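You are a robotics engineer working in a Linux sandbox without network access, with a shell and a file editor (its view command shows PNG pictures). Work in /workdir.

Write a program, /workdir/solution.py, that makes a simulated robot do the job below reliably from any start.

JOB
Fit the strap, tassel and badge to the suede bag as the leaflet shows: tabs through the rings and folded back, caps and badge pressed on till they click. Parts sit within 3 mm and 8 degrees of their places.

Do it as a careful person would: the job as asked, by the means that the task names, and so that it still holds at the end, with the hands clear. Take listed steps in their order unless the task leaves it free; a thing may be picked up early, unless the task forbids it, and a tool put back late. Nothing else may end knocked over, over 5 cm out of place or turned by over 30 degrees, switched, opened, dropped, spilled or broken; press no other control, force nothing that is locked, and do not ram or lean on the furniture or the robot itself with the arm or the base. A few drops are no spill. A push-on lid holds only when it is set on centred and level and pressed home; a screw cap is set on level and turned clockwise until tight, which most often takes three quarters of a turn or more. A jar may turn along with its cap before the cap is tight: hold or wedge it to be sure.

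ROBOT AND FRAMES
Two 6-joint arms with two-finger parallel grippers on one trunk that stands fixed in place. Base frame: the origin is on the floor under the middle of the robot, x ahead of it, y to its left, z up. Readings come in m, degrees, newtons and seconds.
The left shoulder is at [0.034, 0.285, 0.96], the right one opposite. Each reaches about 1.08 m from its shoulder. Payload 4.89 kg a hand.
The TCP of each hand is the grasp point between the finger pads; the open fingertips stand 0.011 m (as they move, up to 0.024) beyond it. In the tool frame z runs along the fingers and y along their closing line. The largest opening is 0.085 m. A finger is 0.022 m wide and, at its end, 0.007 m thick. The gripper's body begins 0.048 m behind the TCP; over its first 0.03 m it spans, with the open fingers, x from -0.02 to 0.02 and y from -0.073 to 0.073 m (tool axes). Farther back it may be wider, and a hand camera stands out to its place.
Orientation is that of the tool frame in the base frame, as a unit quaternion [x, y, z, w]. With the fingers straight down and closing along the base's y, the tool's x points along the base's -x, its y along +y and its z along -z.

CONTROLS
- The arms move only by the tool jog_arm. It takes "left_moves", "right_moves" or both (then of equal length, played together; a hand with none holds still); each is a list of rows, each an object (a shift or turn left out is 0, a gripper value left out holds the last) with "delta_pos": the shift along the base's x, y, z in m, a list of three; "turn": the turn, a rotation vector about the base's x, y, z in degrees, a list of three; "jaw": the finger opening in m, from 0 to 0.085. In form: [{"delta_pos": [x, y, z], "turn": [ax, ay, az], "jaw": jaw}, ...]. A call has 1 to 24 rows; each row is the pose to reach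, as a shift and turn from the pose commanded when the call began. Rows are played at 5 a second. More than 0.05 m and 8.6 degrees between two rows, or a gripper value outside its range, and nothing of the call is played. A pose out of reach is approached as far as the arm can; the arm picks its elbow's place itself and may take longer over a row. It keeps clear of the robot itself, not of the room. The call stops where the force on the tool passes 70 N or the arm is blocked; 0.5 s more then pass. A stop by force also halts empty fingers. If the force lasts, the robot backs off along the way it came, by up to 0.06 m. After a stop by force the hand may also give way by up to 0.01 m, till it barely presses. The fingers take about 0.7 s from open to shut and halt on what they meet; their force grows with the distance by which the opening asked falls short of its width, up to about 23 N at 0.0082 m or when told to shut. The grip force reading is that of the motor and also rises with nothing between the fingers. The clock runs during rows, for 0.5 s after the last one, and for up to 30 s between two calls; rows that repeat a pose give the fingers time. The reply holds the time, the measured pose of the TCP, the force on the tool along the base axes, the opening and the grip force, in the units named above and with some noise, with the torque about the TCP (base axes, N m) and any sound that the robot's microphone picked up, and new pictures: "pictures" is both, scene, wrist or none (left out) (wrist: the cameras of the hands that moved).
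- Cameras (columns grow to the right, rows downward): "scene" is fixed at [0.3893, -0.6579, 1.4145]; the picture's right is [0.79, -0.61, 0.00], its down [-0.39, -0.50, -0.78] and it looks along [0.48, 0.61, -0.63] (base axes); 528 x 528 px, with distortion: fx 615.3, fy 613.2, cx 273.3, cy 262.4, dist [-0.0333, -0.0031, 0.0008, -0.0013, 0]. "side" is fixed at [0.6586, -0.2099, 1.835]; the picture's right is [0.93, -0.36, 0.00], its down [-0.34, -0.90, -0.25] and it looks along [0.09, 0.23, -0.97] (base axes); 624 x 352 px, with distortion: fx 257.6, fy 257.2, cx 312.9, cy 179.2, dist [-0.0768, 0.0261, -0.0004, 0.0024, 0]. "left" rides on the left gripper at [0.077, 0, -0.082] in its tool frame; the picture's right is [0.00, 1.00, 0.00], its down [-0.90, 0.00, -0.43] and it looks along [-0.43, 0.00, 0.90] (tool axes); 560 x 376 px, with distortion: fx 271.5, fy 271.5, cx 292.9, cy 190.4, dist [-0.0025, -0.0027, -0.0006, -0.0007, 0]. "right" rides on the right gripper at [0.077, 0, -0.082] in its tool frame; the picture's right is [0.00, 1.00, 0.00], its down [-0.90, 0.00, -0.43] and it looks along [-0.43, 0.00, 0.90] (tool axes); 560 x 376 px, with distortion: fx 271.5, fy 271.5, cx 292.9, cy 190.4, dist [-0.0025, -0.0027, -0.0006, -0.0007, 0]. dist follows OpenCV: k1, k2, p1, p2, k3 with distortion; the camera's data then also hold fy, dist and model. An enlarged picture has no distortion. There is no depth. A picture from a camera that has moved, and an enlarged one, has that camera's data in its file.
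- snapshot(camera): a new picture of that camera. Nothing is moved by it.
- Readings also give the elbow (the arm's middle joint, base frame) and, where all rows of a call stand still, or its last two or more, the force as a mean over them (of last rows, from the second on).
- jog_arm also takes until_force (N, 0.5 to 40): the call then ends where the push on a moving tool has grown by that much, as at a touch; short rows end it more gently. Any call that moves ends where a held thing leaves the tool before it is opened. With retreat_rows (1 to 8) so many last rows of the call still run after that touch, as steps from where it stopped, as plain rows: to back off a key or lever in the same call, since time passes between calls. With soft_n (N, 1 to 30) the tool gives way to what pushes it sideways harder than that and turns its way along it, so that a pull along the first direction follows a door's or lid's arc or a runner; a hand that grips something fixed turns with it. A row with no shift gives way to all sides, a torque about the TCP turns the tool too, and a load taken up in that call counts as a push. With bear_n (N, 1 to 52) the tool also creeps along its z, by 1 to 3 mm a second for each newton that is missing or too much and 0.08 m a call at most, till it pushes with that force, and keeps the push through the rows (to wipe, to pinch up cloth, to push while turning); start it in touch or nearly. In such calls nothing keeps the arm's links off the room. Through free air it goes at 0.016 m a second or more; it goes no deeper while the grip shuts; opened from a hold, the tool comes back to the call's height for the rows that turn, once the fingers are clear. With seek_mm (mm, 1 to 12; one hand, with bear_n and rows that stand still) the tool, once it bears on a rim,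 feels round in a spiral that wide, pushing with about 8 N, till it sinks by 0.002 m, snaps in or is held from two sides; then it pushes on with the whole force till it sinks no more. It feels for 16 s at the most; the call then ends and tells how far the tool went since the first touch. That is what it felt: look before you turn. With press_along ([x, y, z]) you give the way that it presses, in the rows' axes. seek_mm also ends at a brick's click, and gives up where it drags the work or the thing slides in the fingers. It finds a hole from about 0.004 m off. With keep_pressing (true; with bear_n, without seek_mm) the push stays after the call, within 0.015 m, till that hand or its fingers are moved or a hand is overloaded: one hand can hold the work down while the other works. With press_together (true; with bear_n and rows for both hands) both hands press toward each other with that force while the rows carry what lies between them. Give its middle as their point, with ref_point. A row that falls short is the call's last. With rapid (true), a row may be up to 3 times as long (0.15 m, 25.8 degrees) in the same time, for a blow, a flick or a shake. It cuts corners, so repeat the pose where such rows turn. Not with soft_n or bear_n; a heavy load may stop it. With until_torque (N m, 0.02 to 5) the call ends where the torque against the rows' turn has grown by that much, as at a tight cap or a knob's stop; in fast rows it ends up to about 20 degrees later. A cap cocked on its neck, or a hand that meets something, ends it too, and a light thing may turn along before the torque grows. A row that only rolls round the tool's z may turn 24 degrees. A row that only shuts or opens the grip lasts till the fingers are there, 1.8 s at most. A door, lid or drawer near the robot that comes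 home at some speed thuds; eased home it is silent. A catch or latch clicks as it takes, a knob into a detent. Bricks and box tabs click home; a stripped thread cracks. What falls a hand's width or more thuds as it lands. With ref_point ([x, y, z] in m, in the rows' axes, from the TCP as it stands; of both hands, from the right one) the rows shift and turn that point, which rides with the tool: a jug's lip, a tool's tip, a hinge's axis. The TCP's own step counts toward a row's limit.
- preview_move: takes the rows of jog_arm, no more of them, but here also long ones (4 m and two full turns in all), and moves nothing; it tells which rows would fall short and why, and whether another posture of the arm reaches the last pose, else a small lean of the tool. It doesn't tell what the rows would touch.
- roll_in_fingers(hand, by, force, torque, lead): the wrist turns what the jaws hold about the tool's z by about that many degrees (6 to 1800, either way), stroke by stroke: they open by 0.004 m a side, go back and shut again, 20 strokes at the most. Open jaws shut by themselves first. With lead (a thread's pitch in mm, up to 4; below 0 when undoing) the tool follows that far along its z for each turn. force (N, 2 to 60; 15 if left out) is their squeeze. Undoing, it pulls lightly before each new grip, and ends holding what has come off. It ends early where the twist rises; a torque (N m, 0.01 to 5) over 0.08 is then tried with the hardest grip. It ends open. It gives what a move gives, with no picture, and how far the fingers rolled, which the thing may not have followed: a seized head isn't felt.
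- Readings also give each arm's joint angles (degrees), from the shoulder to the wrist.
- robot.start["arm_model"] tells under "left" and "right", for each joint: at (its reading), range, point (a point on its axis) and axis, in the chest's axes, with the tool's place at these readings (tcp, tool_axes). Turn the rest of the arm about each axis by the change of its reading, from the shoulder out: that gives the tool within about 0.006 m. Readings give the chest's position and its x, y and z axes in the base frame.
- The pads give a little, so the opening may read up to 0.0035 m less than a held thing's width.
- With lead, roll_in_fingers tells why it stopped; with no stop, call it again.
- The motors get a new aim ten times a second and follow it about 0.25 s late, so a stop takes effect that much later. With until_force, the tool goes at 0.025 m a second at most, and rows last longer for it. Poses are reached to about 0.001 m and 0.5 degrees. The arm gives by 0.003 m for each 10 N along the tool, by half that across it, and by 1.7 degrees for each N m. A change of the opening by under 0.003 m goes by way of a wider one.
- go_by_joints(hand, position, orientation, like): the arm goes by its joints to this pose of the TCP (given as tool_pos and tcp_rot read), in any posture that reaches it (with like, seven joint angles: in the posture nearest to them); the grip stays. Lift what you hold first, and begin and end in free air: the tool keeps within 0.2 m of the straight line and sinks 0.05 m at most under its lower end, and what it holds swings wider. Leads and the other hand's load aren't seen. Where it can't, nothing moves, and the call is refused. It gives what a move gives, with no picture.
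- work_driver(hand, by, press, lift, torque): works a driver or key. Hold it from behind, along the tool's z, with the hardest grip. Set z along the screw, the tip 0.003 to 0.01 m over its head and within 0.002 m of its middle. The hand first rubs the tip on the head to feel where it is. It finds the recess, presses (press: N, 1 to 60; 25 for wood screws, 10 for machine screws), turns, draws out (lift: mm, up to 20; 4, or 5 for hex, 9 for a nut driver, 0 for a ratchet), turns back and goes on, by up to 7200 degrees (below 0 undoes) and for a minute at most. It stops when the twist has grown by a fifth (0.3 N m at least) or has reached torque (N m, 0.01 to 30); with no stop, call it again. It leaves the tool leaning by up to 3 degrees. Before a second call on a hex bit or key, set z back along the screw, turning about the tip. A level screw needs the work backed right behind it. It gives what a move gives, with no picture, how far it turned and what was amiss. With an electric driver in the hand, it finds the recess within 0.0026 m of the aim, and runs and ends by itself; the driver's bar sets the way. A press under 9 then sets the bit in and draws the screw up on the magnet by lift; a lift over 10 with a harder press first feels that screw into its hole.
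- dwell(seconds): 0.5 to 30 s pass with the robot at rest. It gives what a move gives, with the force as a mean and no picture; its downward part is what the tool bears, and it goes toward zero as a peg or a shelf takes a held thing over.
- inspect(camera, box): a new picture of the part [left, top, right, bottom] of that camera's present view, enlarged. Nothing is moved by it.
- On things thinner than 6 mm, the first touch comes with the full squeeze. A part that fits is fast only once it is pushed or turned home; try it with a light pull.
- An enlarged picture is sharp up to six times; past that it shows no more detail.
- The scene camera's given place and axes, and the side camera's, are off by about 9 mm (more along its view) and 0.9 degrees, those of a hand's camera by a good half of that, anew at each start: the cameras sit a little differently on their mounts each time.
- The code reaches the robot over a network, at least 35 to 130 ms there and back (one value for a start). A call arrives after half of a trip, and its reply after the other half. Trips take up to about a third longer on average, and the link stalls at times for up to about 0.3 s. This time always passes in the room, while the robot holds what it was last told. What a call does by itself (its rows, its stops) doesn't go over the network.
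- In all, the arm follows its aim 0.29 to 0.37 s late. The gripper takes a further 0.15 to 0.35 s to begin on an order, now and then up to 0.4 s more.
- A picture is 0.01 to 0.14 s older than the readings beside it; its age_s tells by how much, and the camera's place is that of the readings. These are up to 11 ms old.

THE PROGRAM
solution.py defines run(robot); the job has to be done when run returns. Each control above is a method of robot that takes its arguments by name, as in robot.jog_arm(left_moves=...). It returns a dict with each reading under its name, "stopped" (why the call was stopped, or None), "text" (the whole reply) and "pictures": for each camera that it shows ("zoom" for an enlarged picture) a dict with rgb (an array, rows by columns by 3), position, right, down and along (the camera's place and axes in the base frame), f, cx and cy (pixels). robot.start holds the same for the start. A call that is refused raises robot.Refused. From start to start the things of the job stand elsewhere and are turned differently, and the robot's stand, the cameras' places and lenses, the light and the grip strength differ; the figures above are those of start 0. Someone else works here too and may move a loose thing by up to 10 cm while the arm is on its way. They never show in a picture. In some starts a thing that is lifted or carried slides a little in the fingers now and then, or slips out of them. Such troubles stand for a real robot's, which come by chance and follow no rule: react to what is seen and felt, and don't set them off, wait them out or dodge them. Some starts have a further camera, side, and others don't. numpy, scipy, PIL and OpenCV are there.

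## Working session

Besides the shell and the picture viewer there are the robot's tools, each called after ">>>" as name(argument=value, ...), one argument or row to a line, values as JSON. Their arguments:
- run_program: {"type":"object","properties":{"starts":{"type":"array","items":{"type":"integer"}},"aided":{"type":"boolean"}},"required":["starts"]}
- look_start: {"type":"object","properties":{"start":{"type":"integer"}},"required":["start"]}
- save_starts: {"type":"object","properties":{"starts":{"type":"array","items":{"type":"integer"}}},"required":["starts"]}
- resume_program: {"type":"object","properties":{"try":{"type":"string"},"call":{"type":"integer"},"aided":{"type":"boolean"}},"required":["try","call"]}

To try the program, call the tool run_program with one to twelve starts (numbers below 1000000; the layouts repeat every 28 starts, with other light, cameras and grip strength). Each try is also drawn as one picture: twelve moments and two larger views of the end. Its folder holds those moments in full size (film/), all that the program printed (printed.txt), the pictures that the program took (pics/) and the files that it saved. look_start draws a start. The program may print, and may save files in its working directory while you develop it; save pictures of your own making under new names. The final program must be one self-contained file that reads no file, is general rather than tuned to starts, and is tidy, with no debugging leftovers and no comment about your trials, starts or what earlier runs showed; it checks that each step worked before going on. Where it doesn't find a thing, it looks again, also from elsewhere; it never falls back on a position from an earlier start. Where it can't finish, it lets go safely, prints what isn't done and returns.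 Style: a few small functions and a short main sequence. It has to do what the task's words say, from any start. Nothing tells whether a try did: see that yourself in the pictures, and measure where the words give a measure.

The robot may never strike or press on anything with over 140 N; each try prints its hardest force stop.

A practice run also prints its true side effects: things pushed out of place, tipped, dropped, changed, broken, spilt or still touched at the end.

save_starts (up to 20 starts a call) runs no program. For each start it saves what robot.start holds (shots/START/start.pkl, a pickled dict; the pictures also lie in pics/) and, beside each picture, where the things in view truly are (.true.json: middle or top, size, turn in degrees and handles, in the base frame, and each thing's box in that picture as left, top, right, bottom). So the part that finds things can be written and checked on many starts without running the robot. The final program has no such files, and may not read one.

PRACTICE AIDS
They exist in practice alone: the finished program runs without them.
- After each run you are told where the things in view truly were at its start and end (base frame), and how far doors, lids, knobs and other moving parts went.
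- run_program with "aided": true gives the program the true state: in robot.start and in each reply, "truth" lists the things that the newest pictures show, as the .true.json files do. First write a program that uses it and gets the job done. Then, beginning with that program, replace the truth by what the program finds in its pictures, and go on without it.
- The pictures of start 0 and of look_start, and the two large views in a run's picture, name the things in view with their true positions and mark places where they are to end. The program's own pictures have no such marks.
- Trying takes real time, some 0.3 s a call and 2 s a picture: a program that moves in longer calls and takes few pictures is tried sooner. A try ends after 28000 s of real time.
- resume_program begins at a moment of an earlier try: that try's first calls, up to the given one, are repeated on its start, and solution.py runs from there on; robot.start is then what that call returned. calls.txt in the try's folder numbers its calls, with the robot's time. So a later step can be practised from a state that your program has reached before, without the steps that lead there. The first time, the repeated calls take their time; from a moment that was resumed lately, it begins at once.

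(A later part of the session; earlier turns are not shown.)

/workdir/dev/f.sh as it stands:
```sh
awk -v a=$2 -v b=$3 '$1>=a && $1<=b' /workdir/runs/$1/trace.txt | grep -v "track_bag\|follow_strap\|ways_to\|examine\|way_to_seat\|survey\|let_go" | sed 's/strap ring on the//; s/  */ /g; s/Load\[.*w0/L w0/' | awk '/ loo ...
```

View /workdir/v/a.png

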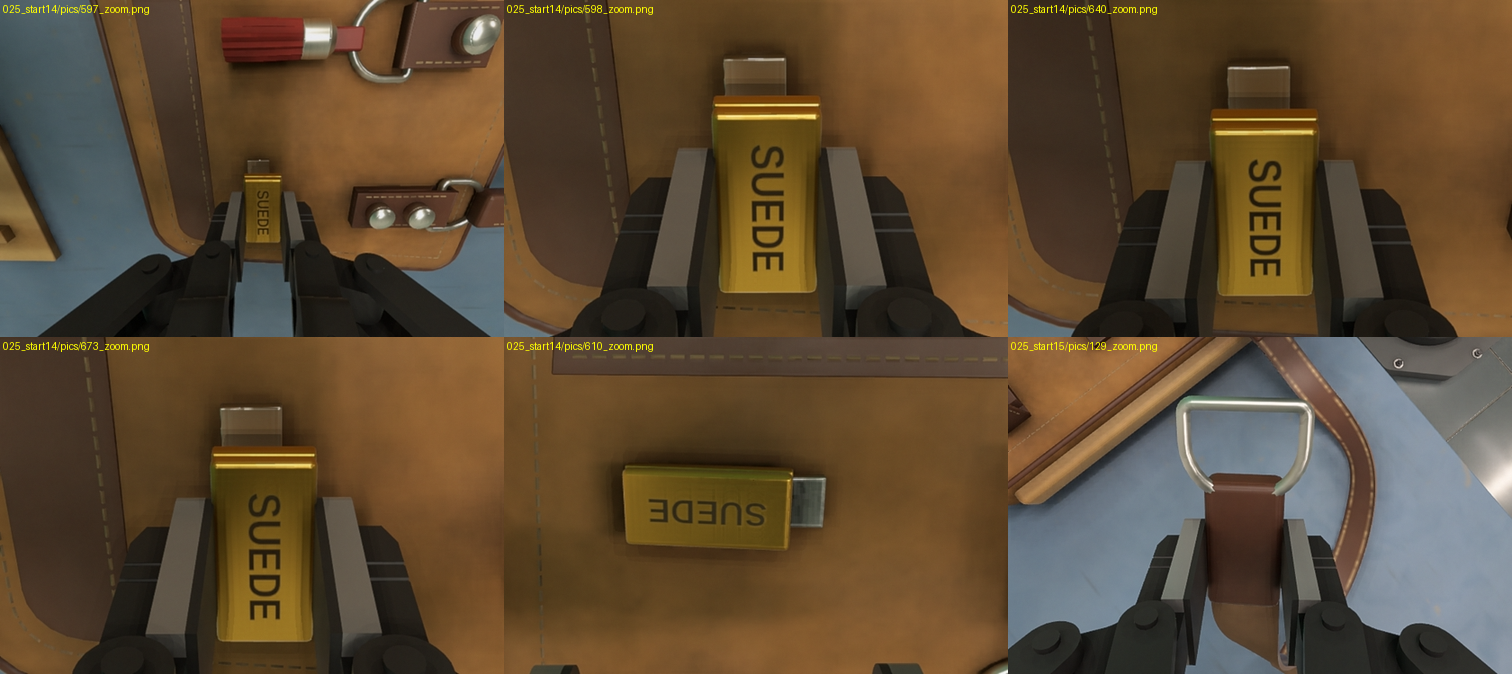

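```bash
cd /workdir && cat src/f_finding.py src/f_strap.py
```

```text
# ---------------------------------------------------------------- finding the bag

FLAT, LOOSE, FREE = (0.01, 0.01, 0.00003, 0, 0, 10), (0.01, 0.01, 0.003, 6, 6, 10), (0.02, 0.02, 0.02, 3, 3, 5)
LEAST_LIKENESS, SURE_LIKENESS = 0.3, 0.44


def find_flat(shape, views, colour, z):
    """The likeness and pose of a large thing that lies level with its top at height z."""
    cells = CELLS[::8, ::8] + (z - TABLE) * UP
    plan = cv2.GaussianBlur(colour_plan(views, colour, cells).clip(0), (0, 0), 3)
    peaks = plan == ndimage.maximum_filter(plan, 7)
    middles = cells[peaks][np.argsort(-plan[peaks])[:3]]
    seeds = scattered(every(shift(*middles.T), turn(z=np.arange(0, 360, 12))), 0.06, 0.015)
    seeds = seeds[np.argsort(-colour_likeness(shape, views, seeds))[:200]]
    score, pose = max((search(shape, [view], seeds, (0.02, 0.02, 0.005, 0.5, 0.5, 10), 0.012, 0.001) for view in views),
                      key=lambda fit: fit[0] * likeness(shape, views, fit[1], 0.01)[0])
    return score, shift(*pose[:2, 3], z) @ turn(z=heading(pose))


def balance_colours(view):
    """Takes the camera's colour cast from the table."""
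    view.hand.cast = np.median(view.tints[(view.colour("table") > 0.15) & (view.tints[..., 0] < 0)], 0) - COLOURS["table"][:2]
    view.maps.clear()


def survey(bench):
    """Overlooks the table with both hands, and finds the bag and the board."""
    park(bench, bench.body.hands)
    views = [hand.look() for hand in bench.body.hands]
    for view in views:
        balance_colours(view)
    for hand in (*bench.body.hands, None):
        bag_score, bag = find_flat(BAG, views, "suede", BAG_TOP)
        board_score, board = find_flat(BOARD, views, "wood", BOARD_TOP)
        if min(bag_score, board_score) > LEAST_LIKENESS:
            bench.bag, bench.board = bag, board
            bench.map_table(views)
            return
        if hand:
            hand.move(shift(0.05, -0.25 * hand.sign) @ hand.rest)
            views.append(hand.look())
            park(bench, [hand])
    raise Setback("the bag or the board is not to be seen")


def calibrate(bench, hand):
    """Learns how the camera sits on the hand, from views of the bag with the wrist rolled three ways."""
    views, fits = [], []
    for roll, lean in ((-120, 0), (0, 20), (120, 0)):
        travel(bench, hand, viewpoint(bench, hand, carry(bench.bag, (0, 0.02, 0)), 0.14, roll, lean), WIDEST)
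        views.append(hand.look())
        fits.append(search(BAG, views[-1:], scattered(bench.bag, 0.016, 0.008, [-0.008, 0, 0.008]), FREE, 0.006, 0.0004))
    edges = [view.match(BAG, pose[None]) for view, (_, pose) in zip(views, fits)]
    points = [carry(inverse(pose) @ view.pose, rim[0]) for view, (_, pose), (rim, *_) in zip(views, fits, edges)]

    def poses(values):
        return MOUNT @ shift(*values[:3] / 100) @ turn(*values[3:6]), bench.bag @ shift(*values[6:8] / 10) @ turn(z=10 * values[8])

    def misses(values):
        mount, bag = poses(values)
        return np.concatenate([values, *(
            (np.sum(planes * carry(inverse(view.tool @ mount) @ bag, rim), -1) * weights / 0.001)[shown & (miss < 0.0006)]
            for view, rim, (_, shown, planes, weights, miss) in zip(views, points, edges))])

    before = hand.mount
    hand.mount, bag = poses(least_squares(misses, np.zeros(9)).x)
    if min(likeness(BAG, [view], bag, 0.0005)[0] / max(score, 0.4) for view, (score, _) in zip(views, fits)) < 0.75:
        hand.mount = before
        raise Setback("the views of the bag do not agree")
    bench.bag = bag


def track_bag(bench, view):
    """Brings the bag's pose up to date."""
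    seeds = scattered(bench.bag @ turn(z=[-3, 0, 3]), 0.01, 0.002)
    score, pose = search(BAG, [view], seeds, (0.01, 0.01, 0, 0, 0, 3), 0.002, 0.0004)
    if score < 0.8 * LEAST_LIKENESS:
        raise Setback("the bag is not where it was")
    bench.bag = pose


def measure_fold(bench, view, tab):
    """By how many degrees a tab leans over. Its base looks like a folded tab, so only a pressed tab may pass for one."""
    folds = np.arange(-28, 91.0)
    scores, raised_up = likeness(tab.shape, [view], bench.bag @ tab.blade(folds), 0.0005), folds < 66
    if bench.folds[tab] < 70 or scores[raised_up].max() > 0.78 * scores.max():
        bench.folds[tab] = folds[np.argmax(raised_up * scores * (1 - np.abs(folds - min(bench.folds[tab], 45)) / 160))]
    return bench.folds[tab]


# ---------------------------------------------------------------- finding parts

def size_of(part):
    return 2 * np.linalg.norm(part.hull, axis=1).max()


def lying_poses(part, points, rests):
    """For each point of the ground, the poses in which a part may lie over it."""
    yaws = turn(z=np.arange(0, 360, 45 if part is CAP else 18))
    return every(shift(*np.transpose(points)), yaws, rests, inverse(part.heart))


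def passing_through(plan):
    """How much of what a plan shows runs on to both sides of each cell, as a strap does but at its ends."""
    offsets = CELL * np.mgrid[-22:23, -22:23]
    radius = np.hypot(*offsets) + 1e-9
    band = 1.0 * (np.abs(radius - 0.037) < 0.007)
    total, *lopsided = (cv2.filter2D(plan, -1, kernel) for kernel in (band, *(band * offsets / radius)))
    return total - np.hypot(*lopsided)


def look_past_fitted(bench, hand, *focus):
    """A view in which the parts that are fitted already are blanked out."""
    view = hand.look(*focus)
    for seat in bench.filled:
        view.blank_out(carry(bench.bag @ seat.pose, 1.15 * seat.part.hull))
    return view


def is_hung(bench, part, pose):
    return any(gap(pose @ inverse(seat.pose) @ seat.tab.root, bench.bag @ seat.tab.root) < 0.025
               for seat in bench.filled if seat.part is part and seat.tab)


def spots(bench, view, part, region):
    """Points of a region where a picture may show a loose part, the likeliest first."""
    cells = np.dstack([CELLS[..., :2], bench.ground()])
    on_bag = cells[..., 2] > RAIL_TOP + 0.01
    plans = [colour_plan([view], part.colour, cells + 0.007 * UP, hulls) for hulls in ([], bench.bag_hulls())]
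    plan = cv2.GaussianBlur(np.where(on_bag, *plans).clip(0), (0, 0), 1.7)
    plan -= cv2.morphologyEx(plan, cv2.MORPH_OPEN, np.ones((17, 17)))
    plan *= region & (bench.tall < TABLE + 0.01) & (CELLS[..., 0] < 1.1)
    if part is CAP:
        plan *= widened(colour_plan([view], "red", cells + 0.007 * UP), 0.008) < 0.5
    if part is RING:
        fill_hull(plan, plan_pixels(carry(bench.bag, grid([-0.165, 0.165], [-0.12, 0.09], 0))), 0)
    ridge = (plan > 0.12) & (plan > 0.9 * widened(plan, 0.006))
    if part is RING:
        plan /= 1 + (passing_through(plan * (plan > 0.08) * ~on_bag) / 8).clip(0, 4)
    points = thinned(cells[ridge][np.argsort(-plan[ridge])], 0.007)[:240]
    if not len(points):
        return points
    scores = likeness(part.shape, [view], lying_poses(part, points, part.rests), 0.002).reshape(len(points), -1).max(1)
    return points[np.argsort(-scores * np.sqrt(on_plan(plan, points)) / (1 + on_plan(on_bag, points)))]


def thinned(points, spacing):
    chosen = []
    while len(points):
        chosen.append(points[0])
        points = beyond(points, points[0], spacing)
    return np.reshape(chosen, (-1, 3))


def beyond(points, middle, radius):
    return points[np.linalg.norm((points - middle)[:, :2], axis=1) > radius]


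def sharpness(view, point):
    """How closely the edges of a picture can be expected to fit."""
    return max(0.0002, np.linalg.norm(view.pose[:3, 3] - point) / view.focal)


def refit(part, views, poses, freedom, spread=0.003):
    """The likeness and pose of a part that lies about as given."""
    seeds = scattered(poses, spread, 0.0015)
    return search(part.shape, views, seeds, freedom, 0.0015, sharpness(views[-1], seeds[0, :3, 3]))


def evidence(part, views, fit):
    """A fit counts for more, the more of the part's outline it accounts for."""
    score, pose = fit
    return score * np.sqrt(sum(view.match(part.shape, pose[None])[1].sum() for view in views))


def fit_lying(part, views, points):
    """The likeness and pose of a part that lies in any way over one of some points of the ground."""
    fits = []
    for rest in part.rests:
        rough = search(part.shape, views, lying_poses(part, points, rest), FLAT, 0.003, 0.001)[1]
        reverse = shift(*rough[:3, 3]) @ turn(z=180) @ shift(*-rough[:3, 3]) @ rough
        fits += [refit(part, views, pose, FLAT) for pose in (rough, reverse)]
    fits.sort(key=lambda fit: -evidence(part, views, fit))
    if part is CAP:
        return fits[0]
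    skews = turn(*grid([-10, 0, 10], [-18, 0, 18], [-8, 0, 8]).T)
    askew = max((refit(part, views, every(pose, skews), LOOSE, 0.0015) for _, pose in fits[:2 * len(views)]),
                key=lambda fit: evidence(part, views, fit))
    return askew if askew[0] > 1.15 * fits[0][0] else fits[0]


def sightings(bench, hand, part, wanted, region):
    """The poses of so many loose parts of a kind as the hand's camera shows in a region from where it is."""
    points, fits = spots(bench, look_past_fitted(bench, hand), part, region), []
    for dud in bench.duds:
        points = beyond(points, dud, 0.012)
    for rank in range(6):
        if not len(points) or sum(score > SURE_LIKENESS * 0.85 ** rank for score, _ in fits) >= wanted:
            break
        near = points[np.linalg.norm(points - points[0], axis=1) < 0.45 * size_of(part)]
        score, pose = fit_lying(part, [look_past_fitted(bench, hand, points[0], 0.03 + 1.5 * size_of(part))], near)
        points = beyond(points, points[0], 0.005 + 0.25 * size_of(part))
        if score > 0.8 * LEAST_LIKENESS and all(gap(pose, other) > 0.3 * size_of(part) for _, other in fits):
            points = beyond(points, (pose @ part.heart)[:3, 3], 0.01 + 0.25 * size_of(part))
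            fits.append((score * 0.85 ** rank, pose))
    return [pose for _, pose in sorted(fits, key=lambda fit: -fit[0])[:wanted]]


def lookouts(bench, part):
    """The hands and poses from which to look for a part, the most promising first."""
    if bench.lead:
        hand, point = bench.lead
        yield hand, viewpoint(bench, hand, point, 0.1)
    for hand in [bench.body.left] if part is RING else bench.body.hands[::-1]:
        yield hand, hand.rest
        for x, y, lean in ((0.74, 0.1, 5), (0.74, 0.56, 5), (0.88, 0.3, 10)):
            yield hand, shift(x, y * hand.sign, 1.08) @ pointing(0, lean)


def close_views(bench, hand, part, pose):
    """Yields a growing list of close views of a part, each from another side."""
    views, roll = [], hand.roll(hand.pose)
    while True:
        travel(bench, hand, viewpoint(bench, hand, pose[:3, 3], 0.07 + 0.4 * size_of(part), roll), 0.06)
        views.append(look_past_fitted(bench, hand, pose[:3, 3], 0.035 + size_of(part)))
        yield views
        roll = hand.roll(hand.pose) - np.copysign(90, hand.roll(hand.pose))


def examine(bench, hand, part, pose):
    """The pose of a part as close views show it, or None; one is enough if it plainly lies face up."""
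    heart = (pose @ part.heart)[:3, 3]
    points = heart + grid([-0.005, 0, 0.005], [-0.005, 0, 0.005], 0)
    points[:, 2] = on_plan(bench.ground(), points)
    for views in close_views(bench, hand, part, pose):
        score, pose = fit_lying(part, views, points)
        if score < 0.4 * len(views) * LEAST_LIKENESS or is_hung(bench, part, pose):
            bench.duds.append(heart)
            return None
        if len(views) > 1 or (tilt(pose) < 1 and score > SURE_LIKENESS):
            bench.lead = hand, heart
            return pose


def locate(bench, part):
    """A hand that sees a loose part of a kind, and how that part lies. Of the two rings, one that lies face up goes first."""
    for hand, lookout in lookouts(bench, part):
        travel(bench, hand, lookout, WIDEST)
        poses = sightings(bench, hand, part, 2 if part is RING and not bench.filled else 1, bench.table)
        for rough in sorted(poses, key=lambda pose: tilt(pose) // 60):
            pose = examine(bench, hand, part, rough)
            if pose is not None:
                return hand, pose
    bench.duds.clear()
    raise Astray(f"no loose {part.name} is to be seen")


# ---------------------------------------------------------------- following the strap

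# How the strap lies: the poses of its links from a ring on, and by how many degrees it is wound up.
Lay = namedtuple("Lay", "links winding")


def link_fit(view, poses):
    """The logarithm of how well a picture shows a link of the strap at each pose."""
    rim, shown, _, weights, miss = view.match(STRAP_LINK, poses)
    borders, spine = view.pixels(rim), view.project(carry(poses, STRAP_LINK.place * (0, 1, 0)))
    across = unit(spine[:, 1:2] - spine[:, :1])[..., ::-1] * (1, -1)
    outside = borders + 4 * across * np.sign(np.sum(across * (borders - spine), -1, keepdims=True))
    found = weights / (1 + (miss / 0.0015) ** 2) * (1 - 0.7 * view.sample(view.colour("strap"), outside))
    return np.log((np.where(shown, found, 0.4).mean(1) + 0.25) * colour_likeness(STRAP_LINK, [view], poses) ** 1.5 + 0.02)


def link_cost(bench, links, earlier):
    """What speaks against links: that they sink into the table, run onto the bag, or double back on earlier ones."""
    borders, middles = carry(links, STRAP_LINK.place), links[:, :3, 3]
    sunk = np.max((TABLE - borders[..., 2]).clip(0) * on_plan(bench.table, borders - (0.015, 0, 0)), 1)
    on_bag = np.all(np.abs(carry(inverse(bench.bag), middles)[:, :2]) < (0.15, 0.1), 1)
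    return 100 * sunk + on_bag + 0.5 * np.any(np.linalg.norm(earlier - middles[:, None], axis=-1) < LINK, 1)


def follow_strap(bench, views, ring, seat, ends, chance):
    """Follows the strap link by link from a ring that is taken to be a seat's, to its other end if that is known.
    Returns a score and the links' poses."""
    side = -np.sign(seat.pose[0, 3])
    chains, scores, strains = (ring @ STRAP_END)[None, None], np.zeros(1), np.zeros((1, 3))
    for number, at_ease in enumerate(STRAP_AT_EASE * (1, side, side), 1):
        parents = chance.integers(len(chains), size=6000)
        changes = chance.laplace(size=(len(parents), 3))
        strains = strains[parents] * (0.8, 0.5, 0) + changes * (20, 9, 3.5)
        half_turns = turn(*(at_ease + strains).T / 2)
        links = chains[parents, -1] @ half_turns @ shift(y=LINK)
        short = sum((gap(links, end) - 0.07 - LINK * (len(STRAP_AT_EASE) - number)).clip(0) for end in ends)
        scores = (scores[parents] + np.mean([link_fit(view, links) for view in views], 0) - 30 * short
                  - link_cost(bench, links, chains[parents, :-2, :3, 3])
                  - 0.04 * np.abs(changes).sum(1) - np.sum((strains / (250, 50, 18)) ** 2, 1))
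        order = np.argsort(-scores)
        kinds = np.rint(links[order, :3] * (3, 3, 0, 330)).astype(int)
        kept = order[np.sort(np.unique(kinds, axis=0, return_index=True)[1])][:300]
        chains = np.concatenate([chains[parents[kept]], (links @ half_turns)[kept, None]], 1)
        scores, strains = scores[kept], strains[kept]
    return np.exp(scores[0] / len(STRAP_AT_EASE)), chains[0]


def winding(links):
    """Twist plus writhe of the strap in degrees, with its ends led straight up. It is 0 for a strap at ease."""
    def solid_angle(a, b, c):
        return 2 * np.arctan2(np.sum(a * np.cross(b, c), -1), 1 + np.sum(a * b + b * c + c * a, -1))

    twist = turn_between(np.eye(4), inverse(links[:-1]) @ links[1:])[:, 1].sum()
    spine = np.array([raised(links[0], 9), *links, raised(links[-1], 9)])[:, :3, 3]
    chords = unit(spine[None] - spine[:, None])
    first, second, third, fourth = chords[:-1, :-1], chords[1:, :-1], chords[1:, 1:], chords[:-1, 1:]
    return twist + np.degrees(np.triu(solid_angle(first, second, third) + solid_angle(first, third, fourth), 2).sum())


def read_strap(bench, hand, ring, seats):
    """Looks at the strap from three sides and notes how it lies. Returns the one of some seats that a ring belongs on."""
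    middle = (carry(ring, (0, 0.06, 0)) - hand.base) * (1, 1, 0)
    middle = hand.base + unit(middle) * min(np.linalg.norm(middle), 0.72)
    views = []
    for yaw in (-100, 0, 100)[::1 if hand.roll(hand.pose) > 0 else -1]:
        travel(bench, hand, at_height(shift(*middle), TABLE + 0.32) @ turn(z=yaw) @ shift(-0.12) @ pointing(0), WIDEST)
        views.append(hand.look())
    hung = [bench.bag @ seat.tab.root @ turn(z=180) for seat in RING_SEATS if seat not in seats and seat in bench.filled]
    chance = np.random.default_rng(0)
    readings = [(*follow_strap(bench, views, ring, seat, hung, chance), seat) for seat in (4 * seats)[:4]]
    score, links, seat = max(readings, key=lambda reading: reading[0])
    links = np.array([*links[:-1], *hung])
    bench.lay = Lay(links, winding(links)) if score > 0.34 else None
    return seat


def is_tangled(bench):
    """Whether the strap could not be followed, while shaking it out may still help."""
    return bench.lay is None and bench.shakes < 2


def spin(pose):
    """The bearing that a ring's bar would have with the strap's end swung straight down."""
    bar, along = pose[..., :3, 0], pose[..., :3, 1]
    return bearing(bar + along * bar[..., 2:] / (1.001 - along[..., 2:]))


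def winding_after(lay, *moves):
    """How far the strap is wound up after some moves, or 0 if its lay is not known.
    A move is a hand, its grip, and the ring's poses before and after."""
    if lay is None:
        return 0
    total = lay.winding
    for hand, grip, start, goal in moves:
        rolled = hand.roll(start @ grip) - hand.roll(goal @ grip)
        before, after = (bearing((pose - lay.links[-1])[..., 3]) for pose in (start, goal))
        total = total + rolled + wrapped(spin(goal) - spin(start) - rolled) - 2 * wrapped(after - before)
    return total
```

```bash
cd /workdir && cat src/g_handling.py src/g_rolling.py src/h_layout.py
```

```text
# ---------------------------------------------------------------- taking and putting down

# A part in the fingers: the tool's pose in the part's frame, and the opening.
Load = namedtuple("Load", "part grip width")
LEANS = np.array([-60, -52, -44, -36, -28, -21, -14, -7, 0, 7, 14, 21, 28, 36, 44, 52, 60])
JAW_PLAY, STRAP_HEADROOM = 0.016, 0.1


def loads_for(hand, pose, part, hold):
    """The grips of one hold that are within reach and give the pads enough to bear on, with their costs."""
    frame = pose @ hold.frame
    slope = np.degrees(np.arcsin(frame[2, 1].clip(-1, 1)))
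    lean, offset, depth = np.tile(grid(LEANS, np.arange(-8, 9, 2) / 1000, np.array([0, 1, 2, 3, 4, 6, 9]) / 1000).T, 2)
    side = np.repeat([0, 180], len(lean) // 2)
    tips = shift(*frame[:3, 3]) @ turn(z=heading(frame)) @ turn(x=slope) @ pointing(side, lean) @ shift(offset, 0, depth)
    across, _, beyond_tip = carry(inverse(tips) @ frame, hold.contact).T
    cover = np.mean(np.clip(-np.maximum(np.abs(across) - 0.0105, beyond_tip) / 0.001 + 0.5, 0, 1), 0)
    tools = tips @ shift(z=-tip_length(hold.width))
    costs = (0.004 * np.abs(lean) + (lean / 55) ** 2 + 2 * (1 - cover) + 25 * np.abs(offset) + 0.025 * abs(slope) + 5 * hold.width
             + 0.0006 * np.abs(hand.roll(tools) - hand.roll(hand.pose)))
    above_sole = carry(tools, finger_sections(hold.width)[0][0] * (1, 0, 1))[..., 2].min(1) > carry(pose, part.hull)[:, 2].min() - 0.003
    fit = (cover > 0.45) & above_sole & hand.reaches(tools) & hand.reaches(raised(tools, 0.03)) & (abs(slope) < 42)
    return inverse(pose) @ tools[fit], costs[fit]


def crowding(plans, tools, hull):
    """A price for how near the hand comes to obstacles at each pose."""
    prices, near = np.zeros(len(tools)), np.ones(len(tools), bool)
    for heights, price in plans:
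        near[near] = clearance(heights, tools[near], hull) < 0.0005
        prices[near] = price
    return prices


def priced_plans(bench, but):
    """Plans of the obstacles with ever less margin, each with the price of touching it."""
    plans = [(bench.obstacles(margin, but), price) for margin, price in ((0.006, 0.25), (0.004, 0.5), (0.002, 1.5), (0, 3))]
    return [*plans, (-widened(-plans[-1][0], CELL), np.inf)]


def ways_to_hold(bench, hand, part, pose, but=None):
    """The costs and loads of the ways in which a hand can take a part as it lies, the best first."""
    plans, ways = priced_plans(bench, but), []
    for hold in part.holds:
        grips, costs = loads_for(hand, pose, part, hold)
        costs += crowding(plans, pose @ grips, hand_hull(hold.width, hold.width + JAW_PLAY))
        costs += 2 * hidden(bench, hand, raised(pose @ grips, 0.015), pose[:3, 3])
        ways += [(cost, Load(part, grip, hold.width)) for cost, grip in zip(costs, grips) if cost < np.inf]
    return sorted(ways, key=lambda way: way[0])


def way_to_seat(bench, hand, seat, pose, ways):
    """The best load with which the hand can also bring the part to its seat, and the part's pose on the bag."""
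    places, plans = every(seat.pose, seat.part.twins), priced_plans(bench, seat)[:3]
    best = np.inf, None, None
    for batch in itertools.takewhile(lambda batch: batch[0][0] < best[0] and tilt(pose) < 60, batches(ways, 100)):
        grips, width = np.array([load.grip for _, load in batch]), max(load.width for _, load in batch)
        tools = bench.bag @ places @ grips[:, None]
        turned = hand.roll(pose @ grips)[:, None] - hand.roll(tools)
        costs = np.array([cost for cost, _ in batch])[:, None] + 0.0006 * np.abs(turned)
        if seat.tab:
            costs += 0.8 * (grips[:, None, 1, 0] > 0)
        if seat.part is RING:
            wound = np.abs(winding_after(bench.lay, (hand, grips[:, None], pose, bench.bag @ places)))
            costs += np.where(wound < 180, 0, np.inf if bench.filled else (wound - 180) / 90)
        fit = (costs < best[0]) & hand.reaches(tools, 0.01) & hand.reaches(raised(tools, 0.08 if seat.tab else 0.02), 0.01)
        prices = crowding(plans, tools[fit], hand_hull(batch[0][1].width, width + 0.01))
        costs[fit] += np.where(prices < plans[-1][1], prices, np.inf)
        costs[~fit] = np.inf
        way, twin = np.unravel_index(costs.argmin(), costs.shape)
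        best = min(best, (costs[way, twin], batch[way][1], places[twin]), key=lambda choice: choice[0])
    return best[1:]


def squeezed(load, width):
    """A load once the fingers have closed to a width. The pads may have squared the part up to another hold."""
    if abs(width - load.width) < 0.003:
        return load
    for hold in load.part.holds:
        frame = inverse(load.grip) @ hold.frame
        if abs(width - hold.width) < 0.002 and abs(frame[1, 1]) > 0.6:
            squaring = Rotation.align_vectors([[0, np.sign(frame[1, 1]), 0]], [frame[:3, 1]])[0].as_rotvec(degrees=True)
            frame = shift(*frame[:3, 3] * (1, 0, 1)) @ turn(*squaring) @ shift(*-frame[:3, 3]) @ frame
            return Load(load.part, hold.frame @ inverse(frame), hold.width)
    raise Setback(f"the fingers did not close on the {load.part.name} as meant")


def take(bench, hand, pose, load):
    """Closes the fingers on a part, after a last look from just above it."""
    part = load.part
    travel(bench, hand, raised(pose @ load.grip, 0.03), load.width + JAW_PLAY, 0.07 if part is RING else 0.018)
    score, pose = refit(part, [hand.look(pose[:3, 3], 0.035 + size_of(part))], pose, (0.01, 0.01, 0, 0, 0, 1))
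    if score < 0.6 * LEAST_LIKENESS:
        raise Setback(f"the {part.name} is no longer where it was")
    goal = pose @ load.grip
    for height, within in ((0.012, 0.002), (0.003, 0.001), (0, 0.0007)):
        hand.ease(raised(goal, height), within, until_force=4)
    if gap(hand.pose, goal) > 0.0025:
        raise Setback(f"something keeps the fingers from the {part.name}")
    hand.set_jaw(0)
    ahead, _, deeper = (inverse(goal) @ hand.pose)[:3, 3]
    hand.load = squeezed(load._replace(grip=load.grip @ shift(ahead, 0, deeper)), hand.width)
    bench.note_lying(part, pose, False)


def release(hand, play=JAW_PLAY, back=0.022):
    """Opens the fingers and draws them back."""
    hand.set_jaw(min(WIDEST, hand.width + play))
    hand.load = None
    hand.move(raised(hand.pose @ shift(z=-back), 0.004), step=0.012)


def check_grip(hand, view):
    """Measures how the part sits in the fingers, as far as one picture shows it: across the line of sight."""
    part, pose = hand.load.part, view.tool @ inverse(hand.load.grip)
    x, _, z = carry(inverse(view.tool), pose[:3, 3]) - hand.mount[:3, 3]
    axes = view.tool @ turn(y=np.degrees(np.arctan2(x, z)))
    seeds = shift(*np.outer(axes[:3, 0], np.arange(-8, 9) / 1000)) @ pose
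    firm = search(part.shape, [view], seeds, (0.001, 0.0003, 0, 0.1, 0.1, 0.1), 0.001, 0.0002, axes)
    swung = search(part.shape, [view], seeds, (0.003, 0.0003, 0, 1, 5, 1), 0.002, 0.0002, axes)
    score, pose = swung if swung[0] > 1.2 * firm[0] else firm
    if score < 0.5 * LEAST_LIKENESS:
        raise Setback(f"the {part.name} does not sit well in the fingers")
    hand.load = hand.load._replace(grip=inverse(pose) @ view.tool)


def way_to_right(bench, hand, pose, ways):
    """A load and a pose to put the part down in, as nearly face up as the hand can turn it at one go."""
    part, ways = ways[0][1].part, ways[:3000]
    grips = np.array([load.grip for _, load in ways])
    angles = np.arange(-170, 181, 10)
    attitudes = np.concatenate([turn(x=angles), turn(y=angles)])
    ups, hull = attitudes[:, 2, :3].T, hand_hull(ways[0][1].width, ways[0][1].width + JAW_PLAY)
    sole = np.min(part.hull @ ups, 0)
    drop = (sole - np.vstack([np.min(carry(batch, hull) @ ups, 1) for batch in batches(grips, 200)])).clip(0)
    lean = np.degrees(np.arccos(np.clip(-grips[:, :3, 2] @ ups, -1, 1)))
    costs = (np.array([cost for cost, _ in ways])[:, None] + (lean / 55) ** 2 + 150 * drop + np.where(lean > 66, np.inf, 0)
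             + np.interp(tilt(attitudes), [0, 25, 40, 60, 90, 110, 180], [0, 0.2, 0.8, 4, 4, 6, 12]))
    spot, heights = bench.free_spot(hand, pose[:3, 3]), bench.obstacles(0.008)
    yaws, best = np.arange(-180, 180, 10), (np.inf, None, None)
    for way, attitude in zip(*np.unravel_index(np.argsort(costs, None)[:1500], costs.shape)):
        if costs[way, attitude] >= best[0]:
            break
        lift = drop[way, attitude] - sole[attitude] + 0.001
        places = raised(shift(*spot), lift) @ turn(z=heading(pose) + yaws) @ attitudes[attitude]
        totals = costs[way, attitude] + 0.0005 * np.abs(yaws)
        fit = (totals < best[0]) & hand.reaches(places @ grips[way], 0.015)
        fit[fit] = clearance(heights, places[fit] @ grips[way], hull) > 0.0005
        if fit.any():
            best = totals[fit].min(), ways[way][1], places[fit][totals[fit].argmin()]
    if best[1] is None:
        raise Setback(f"there is no way to lay the {part.name} down better")
    return best[1:]


def put_down(bench, hand, place):
    goal = place @ hand.load.grip
    travel(bench, hand, raised(goal, 0.012), headroom=STRAP_HEADROOM if hand.load.part is RING else 0.018)
    for height in (0.003, 0):
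        hand.ease(raised(goal, height), 0.001, until_force=3)
    bench.lead = hand, place[:3, 3]
    bench.note_lying(hand.load.part, place, True)
    release(hand, back=0.015 + 0.6 * size_of(hand.load.part))


def lay_aside(bench, hand, leftward=0.0):
    """Puts what a hand holds down on bare table, about so far to the left of where it is."""
    tool = hand.pose if tilt(hand.pose) > 125 else hand.rolled(hand.pose[:3, 3], -UP, hand.roll(hand.pose))
    pose = tool @ inverse(hand.load.grip)
    sole = min(carry(pose, hand.load.part.hull)[:, 2].min(), carry(tool, hand_hull(hand.width))[:, 2].min())
    spot = bench.free_spot(hand, pose[:3, 3] + (0, leftward, 0))
    swing = turn(z=wrapped(bearing(spot - hand.base) - bearing(pose[:3, 3] - hand.base)))
    put_down(bench, hand, shift(*spot) @ swing @ shift(*-pose[:2, 3], -sole) @ pose)


def find_hold(bench, part):
    """A hand that sees a loose part of a kind, how that part lies, and the ways to take it."""
    hand, pose = locate(bench, part)
    ways = ways_to_hold(bench, hand, part, pose)
    if not ways:
        bench.duds.append((pose @ part.heart)[:3, 3])
        raise Astray(f"the fingers cannot get at the {part.name}")
    return hand, pose, ways


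def fetch(bench, seat):
    """Finds a part for a seat, lays it face up if need be and picks it up.
    Returns the hand and the pose that the part is to have on the bag."""
    for _ in range(5):
        hand, pose, ways = find_hold(bench, seat.part)
        load, place = way_to_seat(bench, hand, seat, pose, ways)
        if load:
            take(bench, hand, pose, load)
            return hand, place
        load, place = way_to_right(bench, hand, pose, ways)
        take(bench, hand, pose, load)
        put_down(bench, hand, place)
    raise Setback(f"the {seat.part.name} will not lie face up")


# ---------------------------------------------------------------- rolling a strap ring over between the hands

# The right hand pinches the ring's bar, and the left one takes the leather end back by its sides.
PINCHES = [Load(RING, shift(0.009, -0.039) @ pointing(90, 90) @ turn(z=side), 0.004) for side in (90, -90)]
RING_GRIP = shift(0, 0.016, -0.003) @ pointing(90, -7) @ shift(z=-tip_length(0.024))


def way_to_roll(bench, seat, pose, ways):
    """The loads of the left and the right hand, and the ring's poses before and after the roll that does most good."""
    hand, helper = bench.body.hands
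    point = carry(bench.bag, (0, 0.22, 0.16))
    stand, approach = shift(*point) @ turn(z=bearing(point - helper.base) - 90) @ turn(x=-25), RING_GRIP @ shift(z=-0.08)
    stand = hand.drawn_in(stand @ approach) @ inverse(approach)
    offers, best = stand @ turn(y=np.arange(0, 360, 10)), (np.inf,)
    ways = [(cost + 20 * max(load.grip[1, 2] - 0.05, 0), load) for cost, load in ways]
    for (cost, load), pinch, flip in itertools.product(sorted(ways, key=lambda way: way[0])[:60], PINCHES, (0, 180)):
        tools, end = offers @ load.grip, stand @ turn(y=flip)
        wound = winding_after(bench.lay, (hand, load.grip, pose, offers), (helper, pinch.grip, offers, end),
                              (hand, RING_GRIP, stand, bench.bag @ seat.pose))
        costs = (cost + 0.01 * np.abs(np.abs(wound) - flip) + flip / 180 + ((180 - tilt(tools)) / 30) ** 2
                 + 0.05 * (np.abs(helper.roll(offers @ pinch.grip)) - 120).clip(0))
        costs[~(hand.reaches(tools) & helper.reaches(offers @ pinch.grip))] = np.inf
        best = min(best, (costs.min(), load, pinch, offers[costs.argmin()], end), key=lambda choice: choice[0])
    if best[0] == np.inf:
        raise Setback("there is no way to roll the strap ring over")
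    return best[1:]


def hand_over(giver, taker, load):
    """One hand takes the ring out of the other, after a look from both."""
    ready = giver.held @ load.grip @ shift(z=-0.045)
    expect_arrival(taker, taker.move(ready, jaw=load.width + 0.025), ready)
    views = [hand.look(giver.held[:3, 3], 0.1) for hand in (giver, taker)]
    seeds = every(giver.held @ RING.heart, turn(*grid([-20, 0, 20], [-40, -20, 0, 20, 40], [-30, -15, 0, 15, 30]).T), inverse(RING.heart))
    score, pose = search(RING.shape, views, scattered(seeds, 0.003, 0.003, [-0.003, 0, 0.003]), LOOSE, 0.002, 0.0003)
    if score < 0.5 * LEAST_LIKENESS:
        raise Setback("the strap ring does not sit well in the fingers")
    for back, within in ((0.012, 0.002), (0, 0.0007)):
        taker.ease(pose @ load.grip @ shift(z=-back), within, until_force=4)
    taker.set_jaw(0)
    if abs(taker.width - load.width) > 0.003:
        release(taker, back=0.045)
        raise Setback("the strap ring did not pass from hand to hand")
    taker.load = load
    release(giver, back=0.045)


def roll_over(bench, seat):
    """Passes the ring in the left hand to the right one and back, till it is face up and its strap is not twisted."""
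    hand, helper = bench.body.hands
    for _ in range(4):
        pose = hand.held
        load, pinch, offer, end = way_to_roll(bench, seat, pose, [(0, hand.load)])
        travel(bench, hand, offer @ load.grip, headroom=STRAP_HEADROOM)
        hand_over(hand, helper, pinch)
        expect_arrival(helper, helper.move(end @ pinch.grip), end @ pinch.grip)
        hand_over(helper, hand, Load(RING, turn(y=180 * (tilt(end) > 90)) @ RING_GRIP, 0.024))
        if bench.lay:
            wound = winding_after(bench.lay, (hand, load.grip, pose, offer), (helper, pinch.grip, offer, end))
            bench.lay = bench.lay._replace(winding=wound)
        view = hand.look(end[:3, 3], 0.1)
        check_grip(hand, view)
        as_meant, reversed_ = likeness(RING.shape, [view], hand.held @ turn(y=[0, 180]), 0.0005)
        if reversed_ > as_meant:
            hand.load, bench.lay = hand.load._replace(grip=turn(y=180) @ hand.load.grip), None
        if tilt(hand.held) < 90 and abs(winding_after(bench.lay, (hand, hand.load.grip, hand.held, bench.bag @ seat.pose))) < 180:
            return
    raise Setback("the strap ring will not come face up")


def fetch_ring(bench, seats):
    """Finds a loose strap ring and gets it face up into the left hand. Returns the one of some seats that it belongs on."""
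    hand, pose, ways = find_hold(bench, RING)
    seat = read_strap(bench, hand, pose, seats)
    if bench.filled and is_tangled(bench):
        raise Astray("the strap is too tangled to follow")
    load, _ = way_to_seat(bench, hand, seat, pose, ways)
    take(bench, hand, pose, load or way_to_roll(bench, seat, pose, ways)[0])
    if not load or hand.width < load.width - 0.003:
        roll_over(bench, seat)
    return seat


# ---------------------------------------------------------------- laying the bag out

COARSE = CELLS[2::5, 2::5]


def shortfall(bench, bags):
    """By how much the hands fall short of the seats, with the bag at each pose."""
    left, right = bench.body.hands
    needs = [(left, seat.pose @ shift(0, 0.015, 0.1), 0) for seat in RING_SEATS]
    needs += [(left, raised(tab.studs[0], 0.06), 0) for tab in STRAP_TABS]
    needs += [(right, raised(seat.pose, 0.04), 21) for seat in CAP_SEATS]
    needs += [(right, raised(seat.pose, 0.1), 0) for seat in (TASSEL_SEAT, BADGE_SEAT)]
    spare = [hand.spare_reach(shift(*np.moveaxis((bags @ pose)[..., :3, 3], -1, 0)) @ pointing(30, lean)) for hand, pose, lean in needs]
    return (0.02 - np.min(spare, 0)).clip(0)


def covered(plan, yaw):
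    """The sum of a plan under the bag, for the bag at each coarse cell."""
    outline = fill_hull(np.zeros((41, 41), np.float32), carry(turn(z=yaw), BAG_CORNERS)[:, 1::-1] * 100 + 20, 1)
    return cv2.filter2D(cv2.blur(np.float32(plan), (5, 5))[2::5, 2::5], -1, outline, borderType=cv2.BORDER_REPLICATE)


def bag_path(bench, goal_yaw):
    """The cost and the poses of the bag's way to a yaw and into reach that disturbs least."""
    start_yaw = heading(bench.bag)
    yaws = np.pad(np.linspace(start_yaw, goal_yaw, int(abs(goal_yaw - start_yaw) / 7.5) + 2), 4, "edge")
    board = fill_hull(np.zeros(bench.table.shape, np.float32), plan_pixels(carry(bench.board, BOARD_CORNERS)), 1)
    things = np.float32(bench.clutter + 3 * board + 10 * (bench.tall > TABLE))
    in_the_way = widened(things, 0.008) + 5 * depth_within(~bench.table)
    crowded = 10 * in_the_way + 1.5 * widened(np.float32(bench.clutter), 0.04)
    places = shift(*np.moveaxis(COARSE, -1, 0)) @ shift(z=BAG_TOP - TABLE)
    stretch = (0.03 - np.max([hand.spare_reach(places @ pointing(0)) for hand in bench.body.hands], 0)).clip(0)
    strides = 0.3 * np.sum(np.mgrid[-3:4, -3:4] ** 2, 0)
    apart = gap(places, bench.bag)
    totals = [np.where(apart == apart.min(), 0, 1e9)]
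    for yaw in yaws[1:]:
        totals.append(ndimage.grey_erosion(totals[-1], structure=-strides) + covered(in_the_way, yaw) + 1000 * stretch)
    final = totals.pop() + covered(crowded, goal_yaw) + 1e5 * shortfall(bench, places @ turn(z=goal_yaw))
    cells = [np.array(np.unravel_index(final.argmin(), final.shape))]
    for total in reversed(totals):
        row, column = cells[0]
        before = np.pad(total, 3, constant_values=1e9)[row:row + 7, column:column + 7] + strides
        cells.insert(0, cells[0] - 3 + np.unravel_index(before.argmin(), before.shape))
    middles = ndimage.uniform_filter1d(COARSE[tuple(np.transpose(cells))], 3, 0, mode="nearest")
    return final.min() + 2 * abs(wrapped(goal_yaw)), shift(*(middles - middles[0] + bench.bag[:3, 3]).T) @ turn(z=yaws)


def tab_pinch(bench, path):
    """The hand and its poses for leading the bag by the middle tab along as much of a path as it can."""
    pinch = MIDDLE_TAB.blade(np.clip(bench.folds[MIDDLE_TAB], -25, 25)) @ shift(z=0.015)
    options = []
    for hand, (side, lean, sideways) in itertools.product(bench.body.hands, grid([0, 180], [0, 15, -15, 30, -30], [0, 15, -15])):
        poses = path @ shift(*pinch[:3, 3]) @ turn(x=sideways) @ pointing(side, lean) @ shift(z=-0.017)
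        fit = hand.reaches(raised(poses, 0.05)) & (np.abs(np.diff(hand.roll(poses), prepend=hand.roll(poses[0]))) < 50)
        count = np.cumprod(fit).sum()
        options.append((50 * count - abs(lean) - 3 * abs(sideways) + 20 * hand.spare_reach(poses).min(), hand, poses[:count]))
    return max(options, key=lambda option: option[0])[1:]


def lead_bag(bench, path):
    """Takes most of the bag's weight by its middle tab and slides it along a path."""
    hand, poses = tab_pinch(bench, path)
    if len(poses) < 2:
        raise Setback("the bag is out of reach")
    travel(bench, hand, raised(poses[0], 0.05), 0.036)
    track_bag(bench, hand.look())
    if gap(bench.bag, path[0]) > 0.006:
        raise Setback("the bag has been moved")
    expect_arrival(hand, hand.move(poses[0], until_force=8), poses[0])
    hand.set_jaw(0)
    reply = hand.move(*raised(poses, 0.0085), poses[-1], poses[-1])
    release(hand, 0.03)
    if reply["stopped"]:
        raise Setback(f"the bag did not follow: {reply['stopped']}")


def best_path(bench):
    goals = [yaw + whole for yaw in (-10, 0, 20) for whole in (-360, 0, 360) if abs(yaw + whole - heading(bench.bag)) < 250]
    return min((bag_path(bench, goal) for goal in goals), key=lambda plan: plan[0])[1]


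def clear_way(bench, path):
    """Lays aside the parts that the bag would run into along a path."""
    swept = np.zeros(bench.table.shape, np.uint8)
    for corners in carry(path, BAG_CORNERS):
        fill_hull(swept, plan_pixels(corners), 1)
    strap_in_way = np.sum(swept * bench.clutter * (CELLS[..., 1] > path[-1, 1, 3])) * CELL ** 2 > 0.0005
    swept = (widened(swept, 0.01) > 0) & bench.table & (bench.ground() < BOARD_TOP - 0.001)
    bench.clutter = bench.clutter | swept
    for hand, part in itertools.product(bench.body.hands[::-1], (CAP, TASSEL)):
        park(bench, bench.body.hands)
        for rough in sightings(bench, hand, part, 3, swept):
            pose = examine(bench, hand, part, rough)
            if pose is not None and (ways := ways_to_hold(bench, hand, part, pose)):
                take(bench, hand, pose, ways[0][1])
                lay_aside(bench, hand, -0.1)
    bench.lead, bench.duds = None, []
    if strap_in_way and not bench.filled:
        hand, pose, ways = find_hold(bench, RING)
        take(bench, hand, pose, ways[0][1])
        lay_aside(bench, hand, 0.2)


def lay_out_bag(bench):
    """Turns the bag's top toward the strap's side, within reach of both hands."""
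    for moves in range(4):
        survey(bench)
        leeway = 2 if bench.laid_out else min(moves, 1)
        if abs(heading(bench.bag) - 5) < 19 + 3 * leeway and shortfall(bench, bench.bag) < 0.001 + 0.008 * leeway:
            bench.laid_out = True
            return
        if not moves:
            clear_way(bench, best_path(bench))
            survey(bench)
        lead_bag(bench, best_path(bench))
    raise Setback("the bag is still not laid out")
```

```bash
cd /workdir/dev && sh f.sh 025_start15 112 131 200; cat fb.py; cat ed.py
```

```text
112 t208 put_down TRUE d(14.0 -28.0 -12.6)y-46.0t0
p36 p37 p38 p39 118 t216 fit_lying 0.504 (745.9 100.0 745.0)y-47.3t0 TRUE d(0.1 0.0 0.0)y-46.0t0
p40 120 t219 fit_lying 0.511 (745.9 100.1 745.0)y-46.8t0 TRUE d(0.1 -0.1 -0.0)y-46.0t0
p41 p42 p43 126 t230 read_strap right-hand tab (-141, '(-10.5 329.2 -41.0)') TRUE R
126 t230 > take left (745.9 100.1 745.0)y-46.8t0 L w0.024]
p44 128 t242 search 0.50 (745.6 99.5 745.0)y-45.6t0
# offline bench at picture i of a traced run
from rv import *
def fbench(run,i):
    R=recs(run); e=R[i]
    st=[pickle.load(open(f,'rb')) for f in sorted(glob.glob(f'/workdir/runs/{run}/state*.pkl'),key=lambda f:int(f.split('state')[-1][:-4])) if int(f.split('state')[-1][:-4])<=e['n']][-1]
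    class Rb: start={'pictures':{s:st['hands'][s][3] for s in SIDES},**{s+k:v for s in SIDES for k,v in (('_tool_pos',[.6,0,1]),('_tcp_rot',[0,1,0,0]),('_width',.085))}}
    b=Bench(Rb)
    for h in b.body.hands:
        h.mount,h.cast,h.offset,_=st['hands'][h.side]; h.pose=e['tool'] if h.side==e['side'] else h.rest
    sv=[k for k in find(run,'survey') if k<=i][-2:]
    b.bag,b.board=R[sv[-1]+1]['bag'],R[sv[-1]+1]['board']; b.map_table([rview(run,k) for k in sv])
    b.bag,b.board=e['bag'],e['board']; b.folds=dict(zip(TABS,st['folds']))
    b.filled={s for s in (*RING_SEATS,*CAP_SEATS,TASSEL_SEAT,BADGE_SEAT) if s.name in st['filled']}
    return b
import glob
def sub(old,new,count=1,files=None):
    hits=[f for f in (files or glob.glob('/workdir/src/*.py')+['/workdir/dev/trace.py']) if old in open(f).read()]
    assert len(hits)==1,(hits,old)
    s=open(hits[0]).read(); assert count==0 or s.count(old)==count,(s.count(old),old)
    open(hits[0],'w').write(s.replace(old,new))
def fn(name,new):
    """replace a top-level def/class (or delete with '')"""
    import re
    hits=[]
    for f in glob.glob('/workdir/src/*.py'):
        s=open(f).read(); m=re.search(r'^(def|class) '+name+r'\b.*\n(?:(?: .*)?\n)*',s+'\n',re.M)
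        if m: hits.append((f,s,m))
    assert len(hits)==1,(name,len(hits))
    f,s,m=hits[0]; rest=s[m.end():]; new=new.strip('\n')
    out=s[:m.start()]+(new+'\n\n\n' if new else '')+rest
    open(f,'w').write(out.rstrip('\n')+'\n')
```

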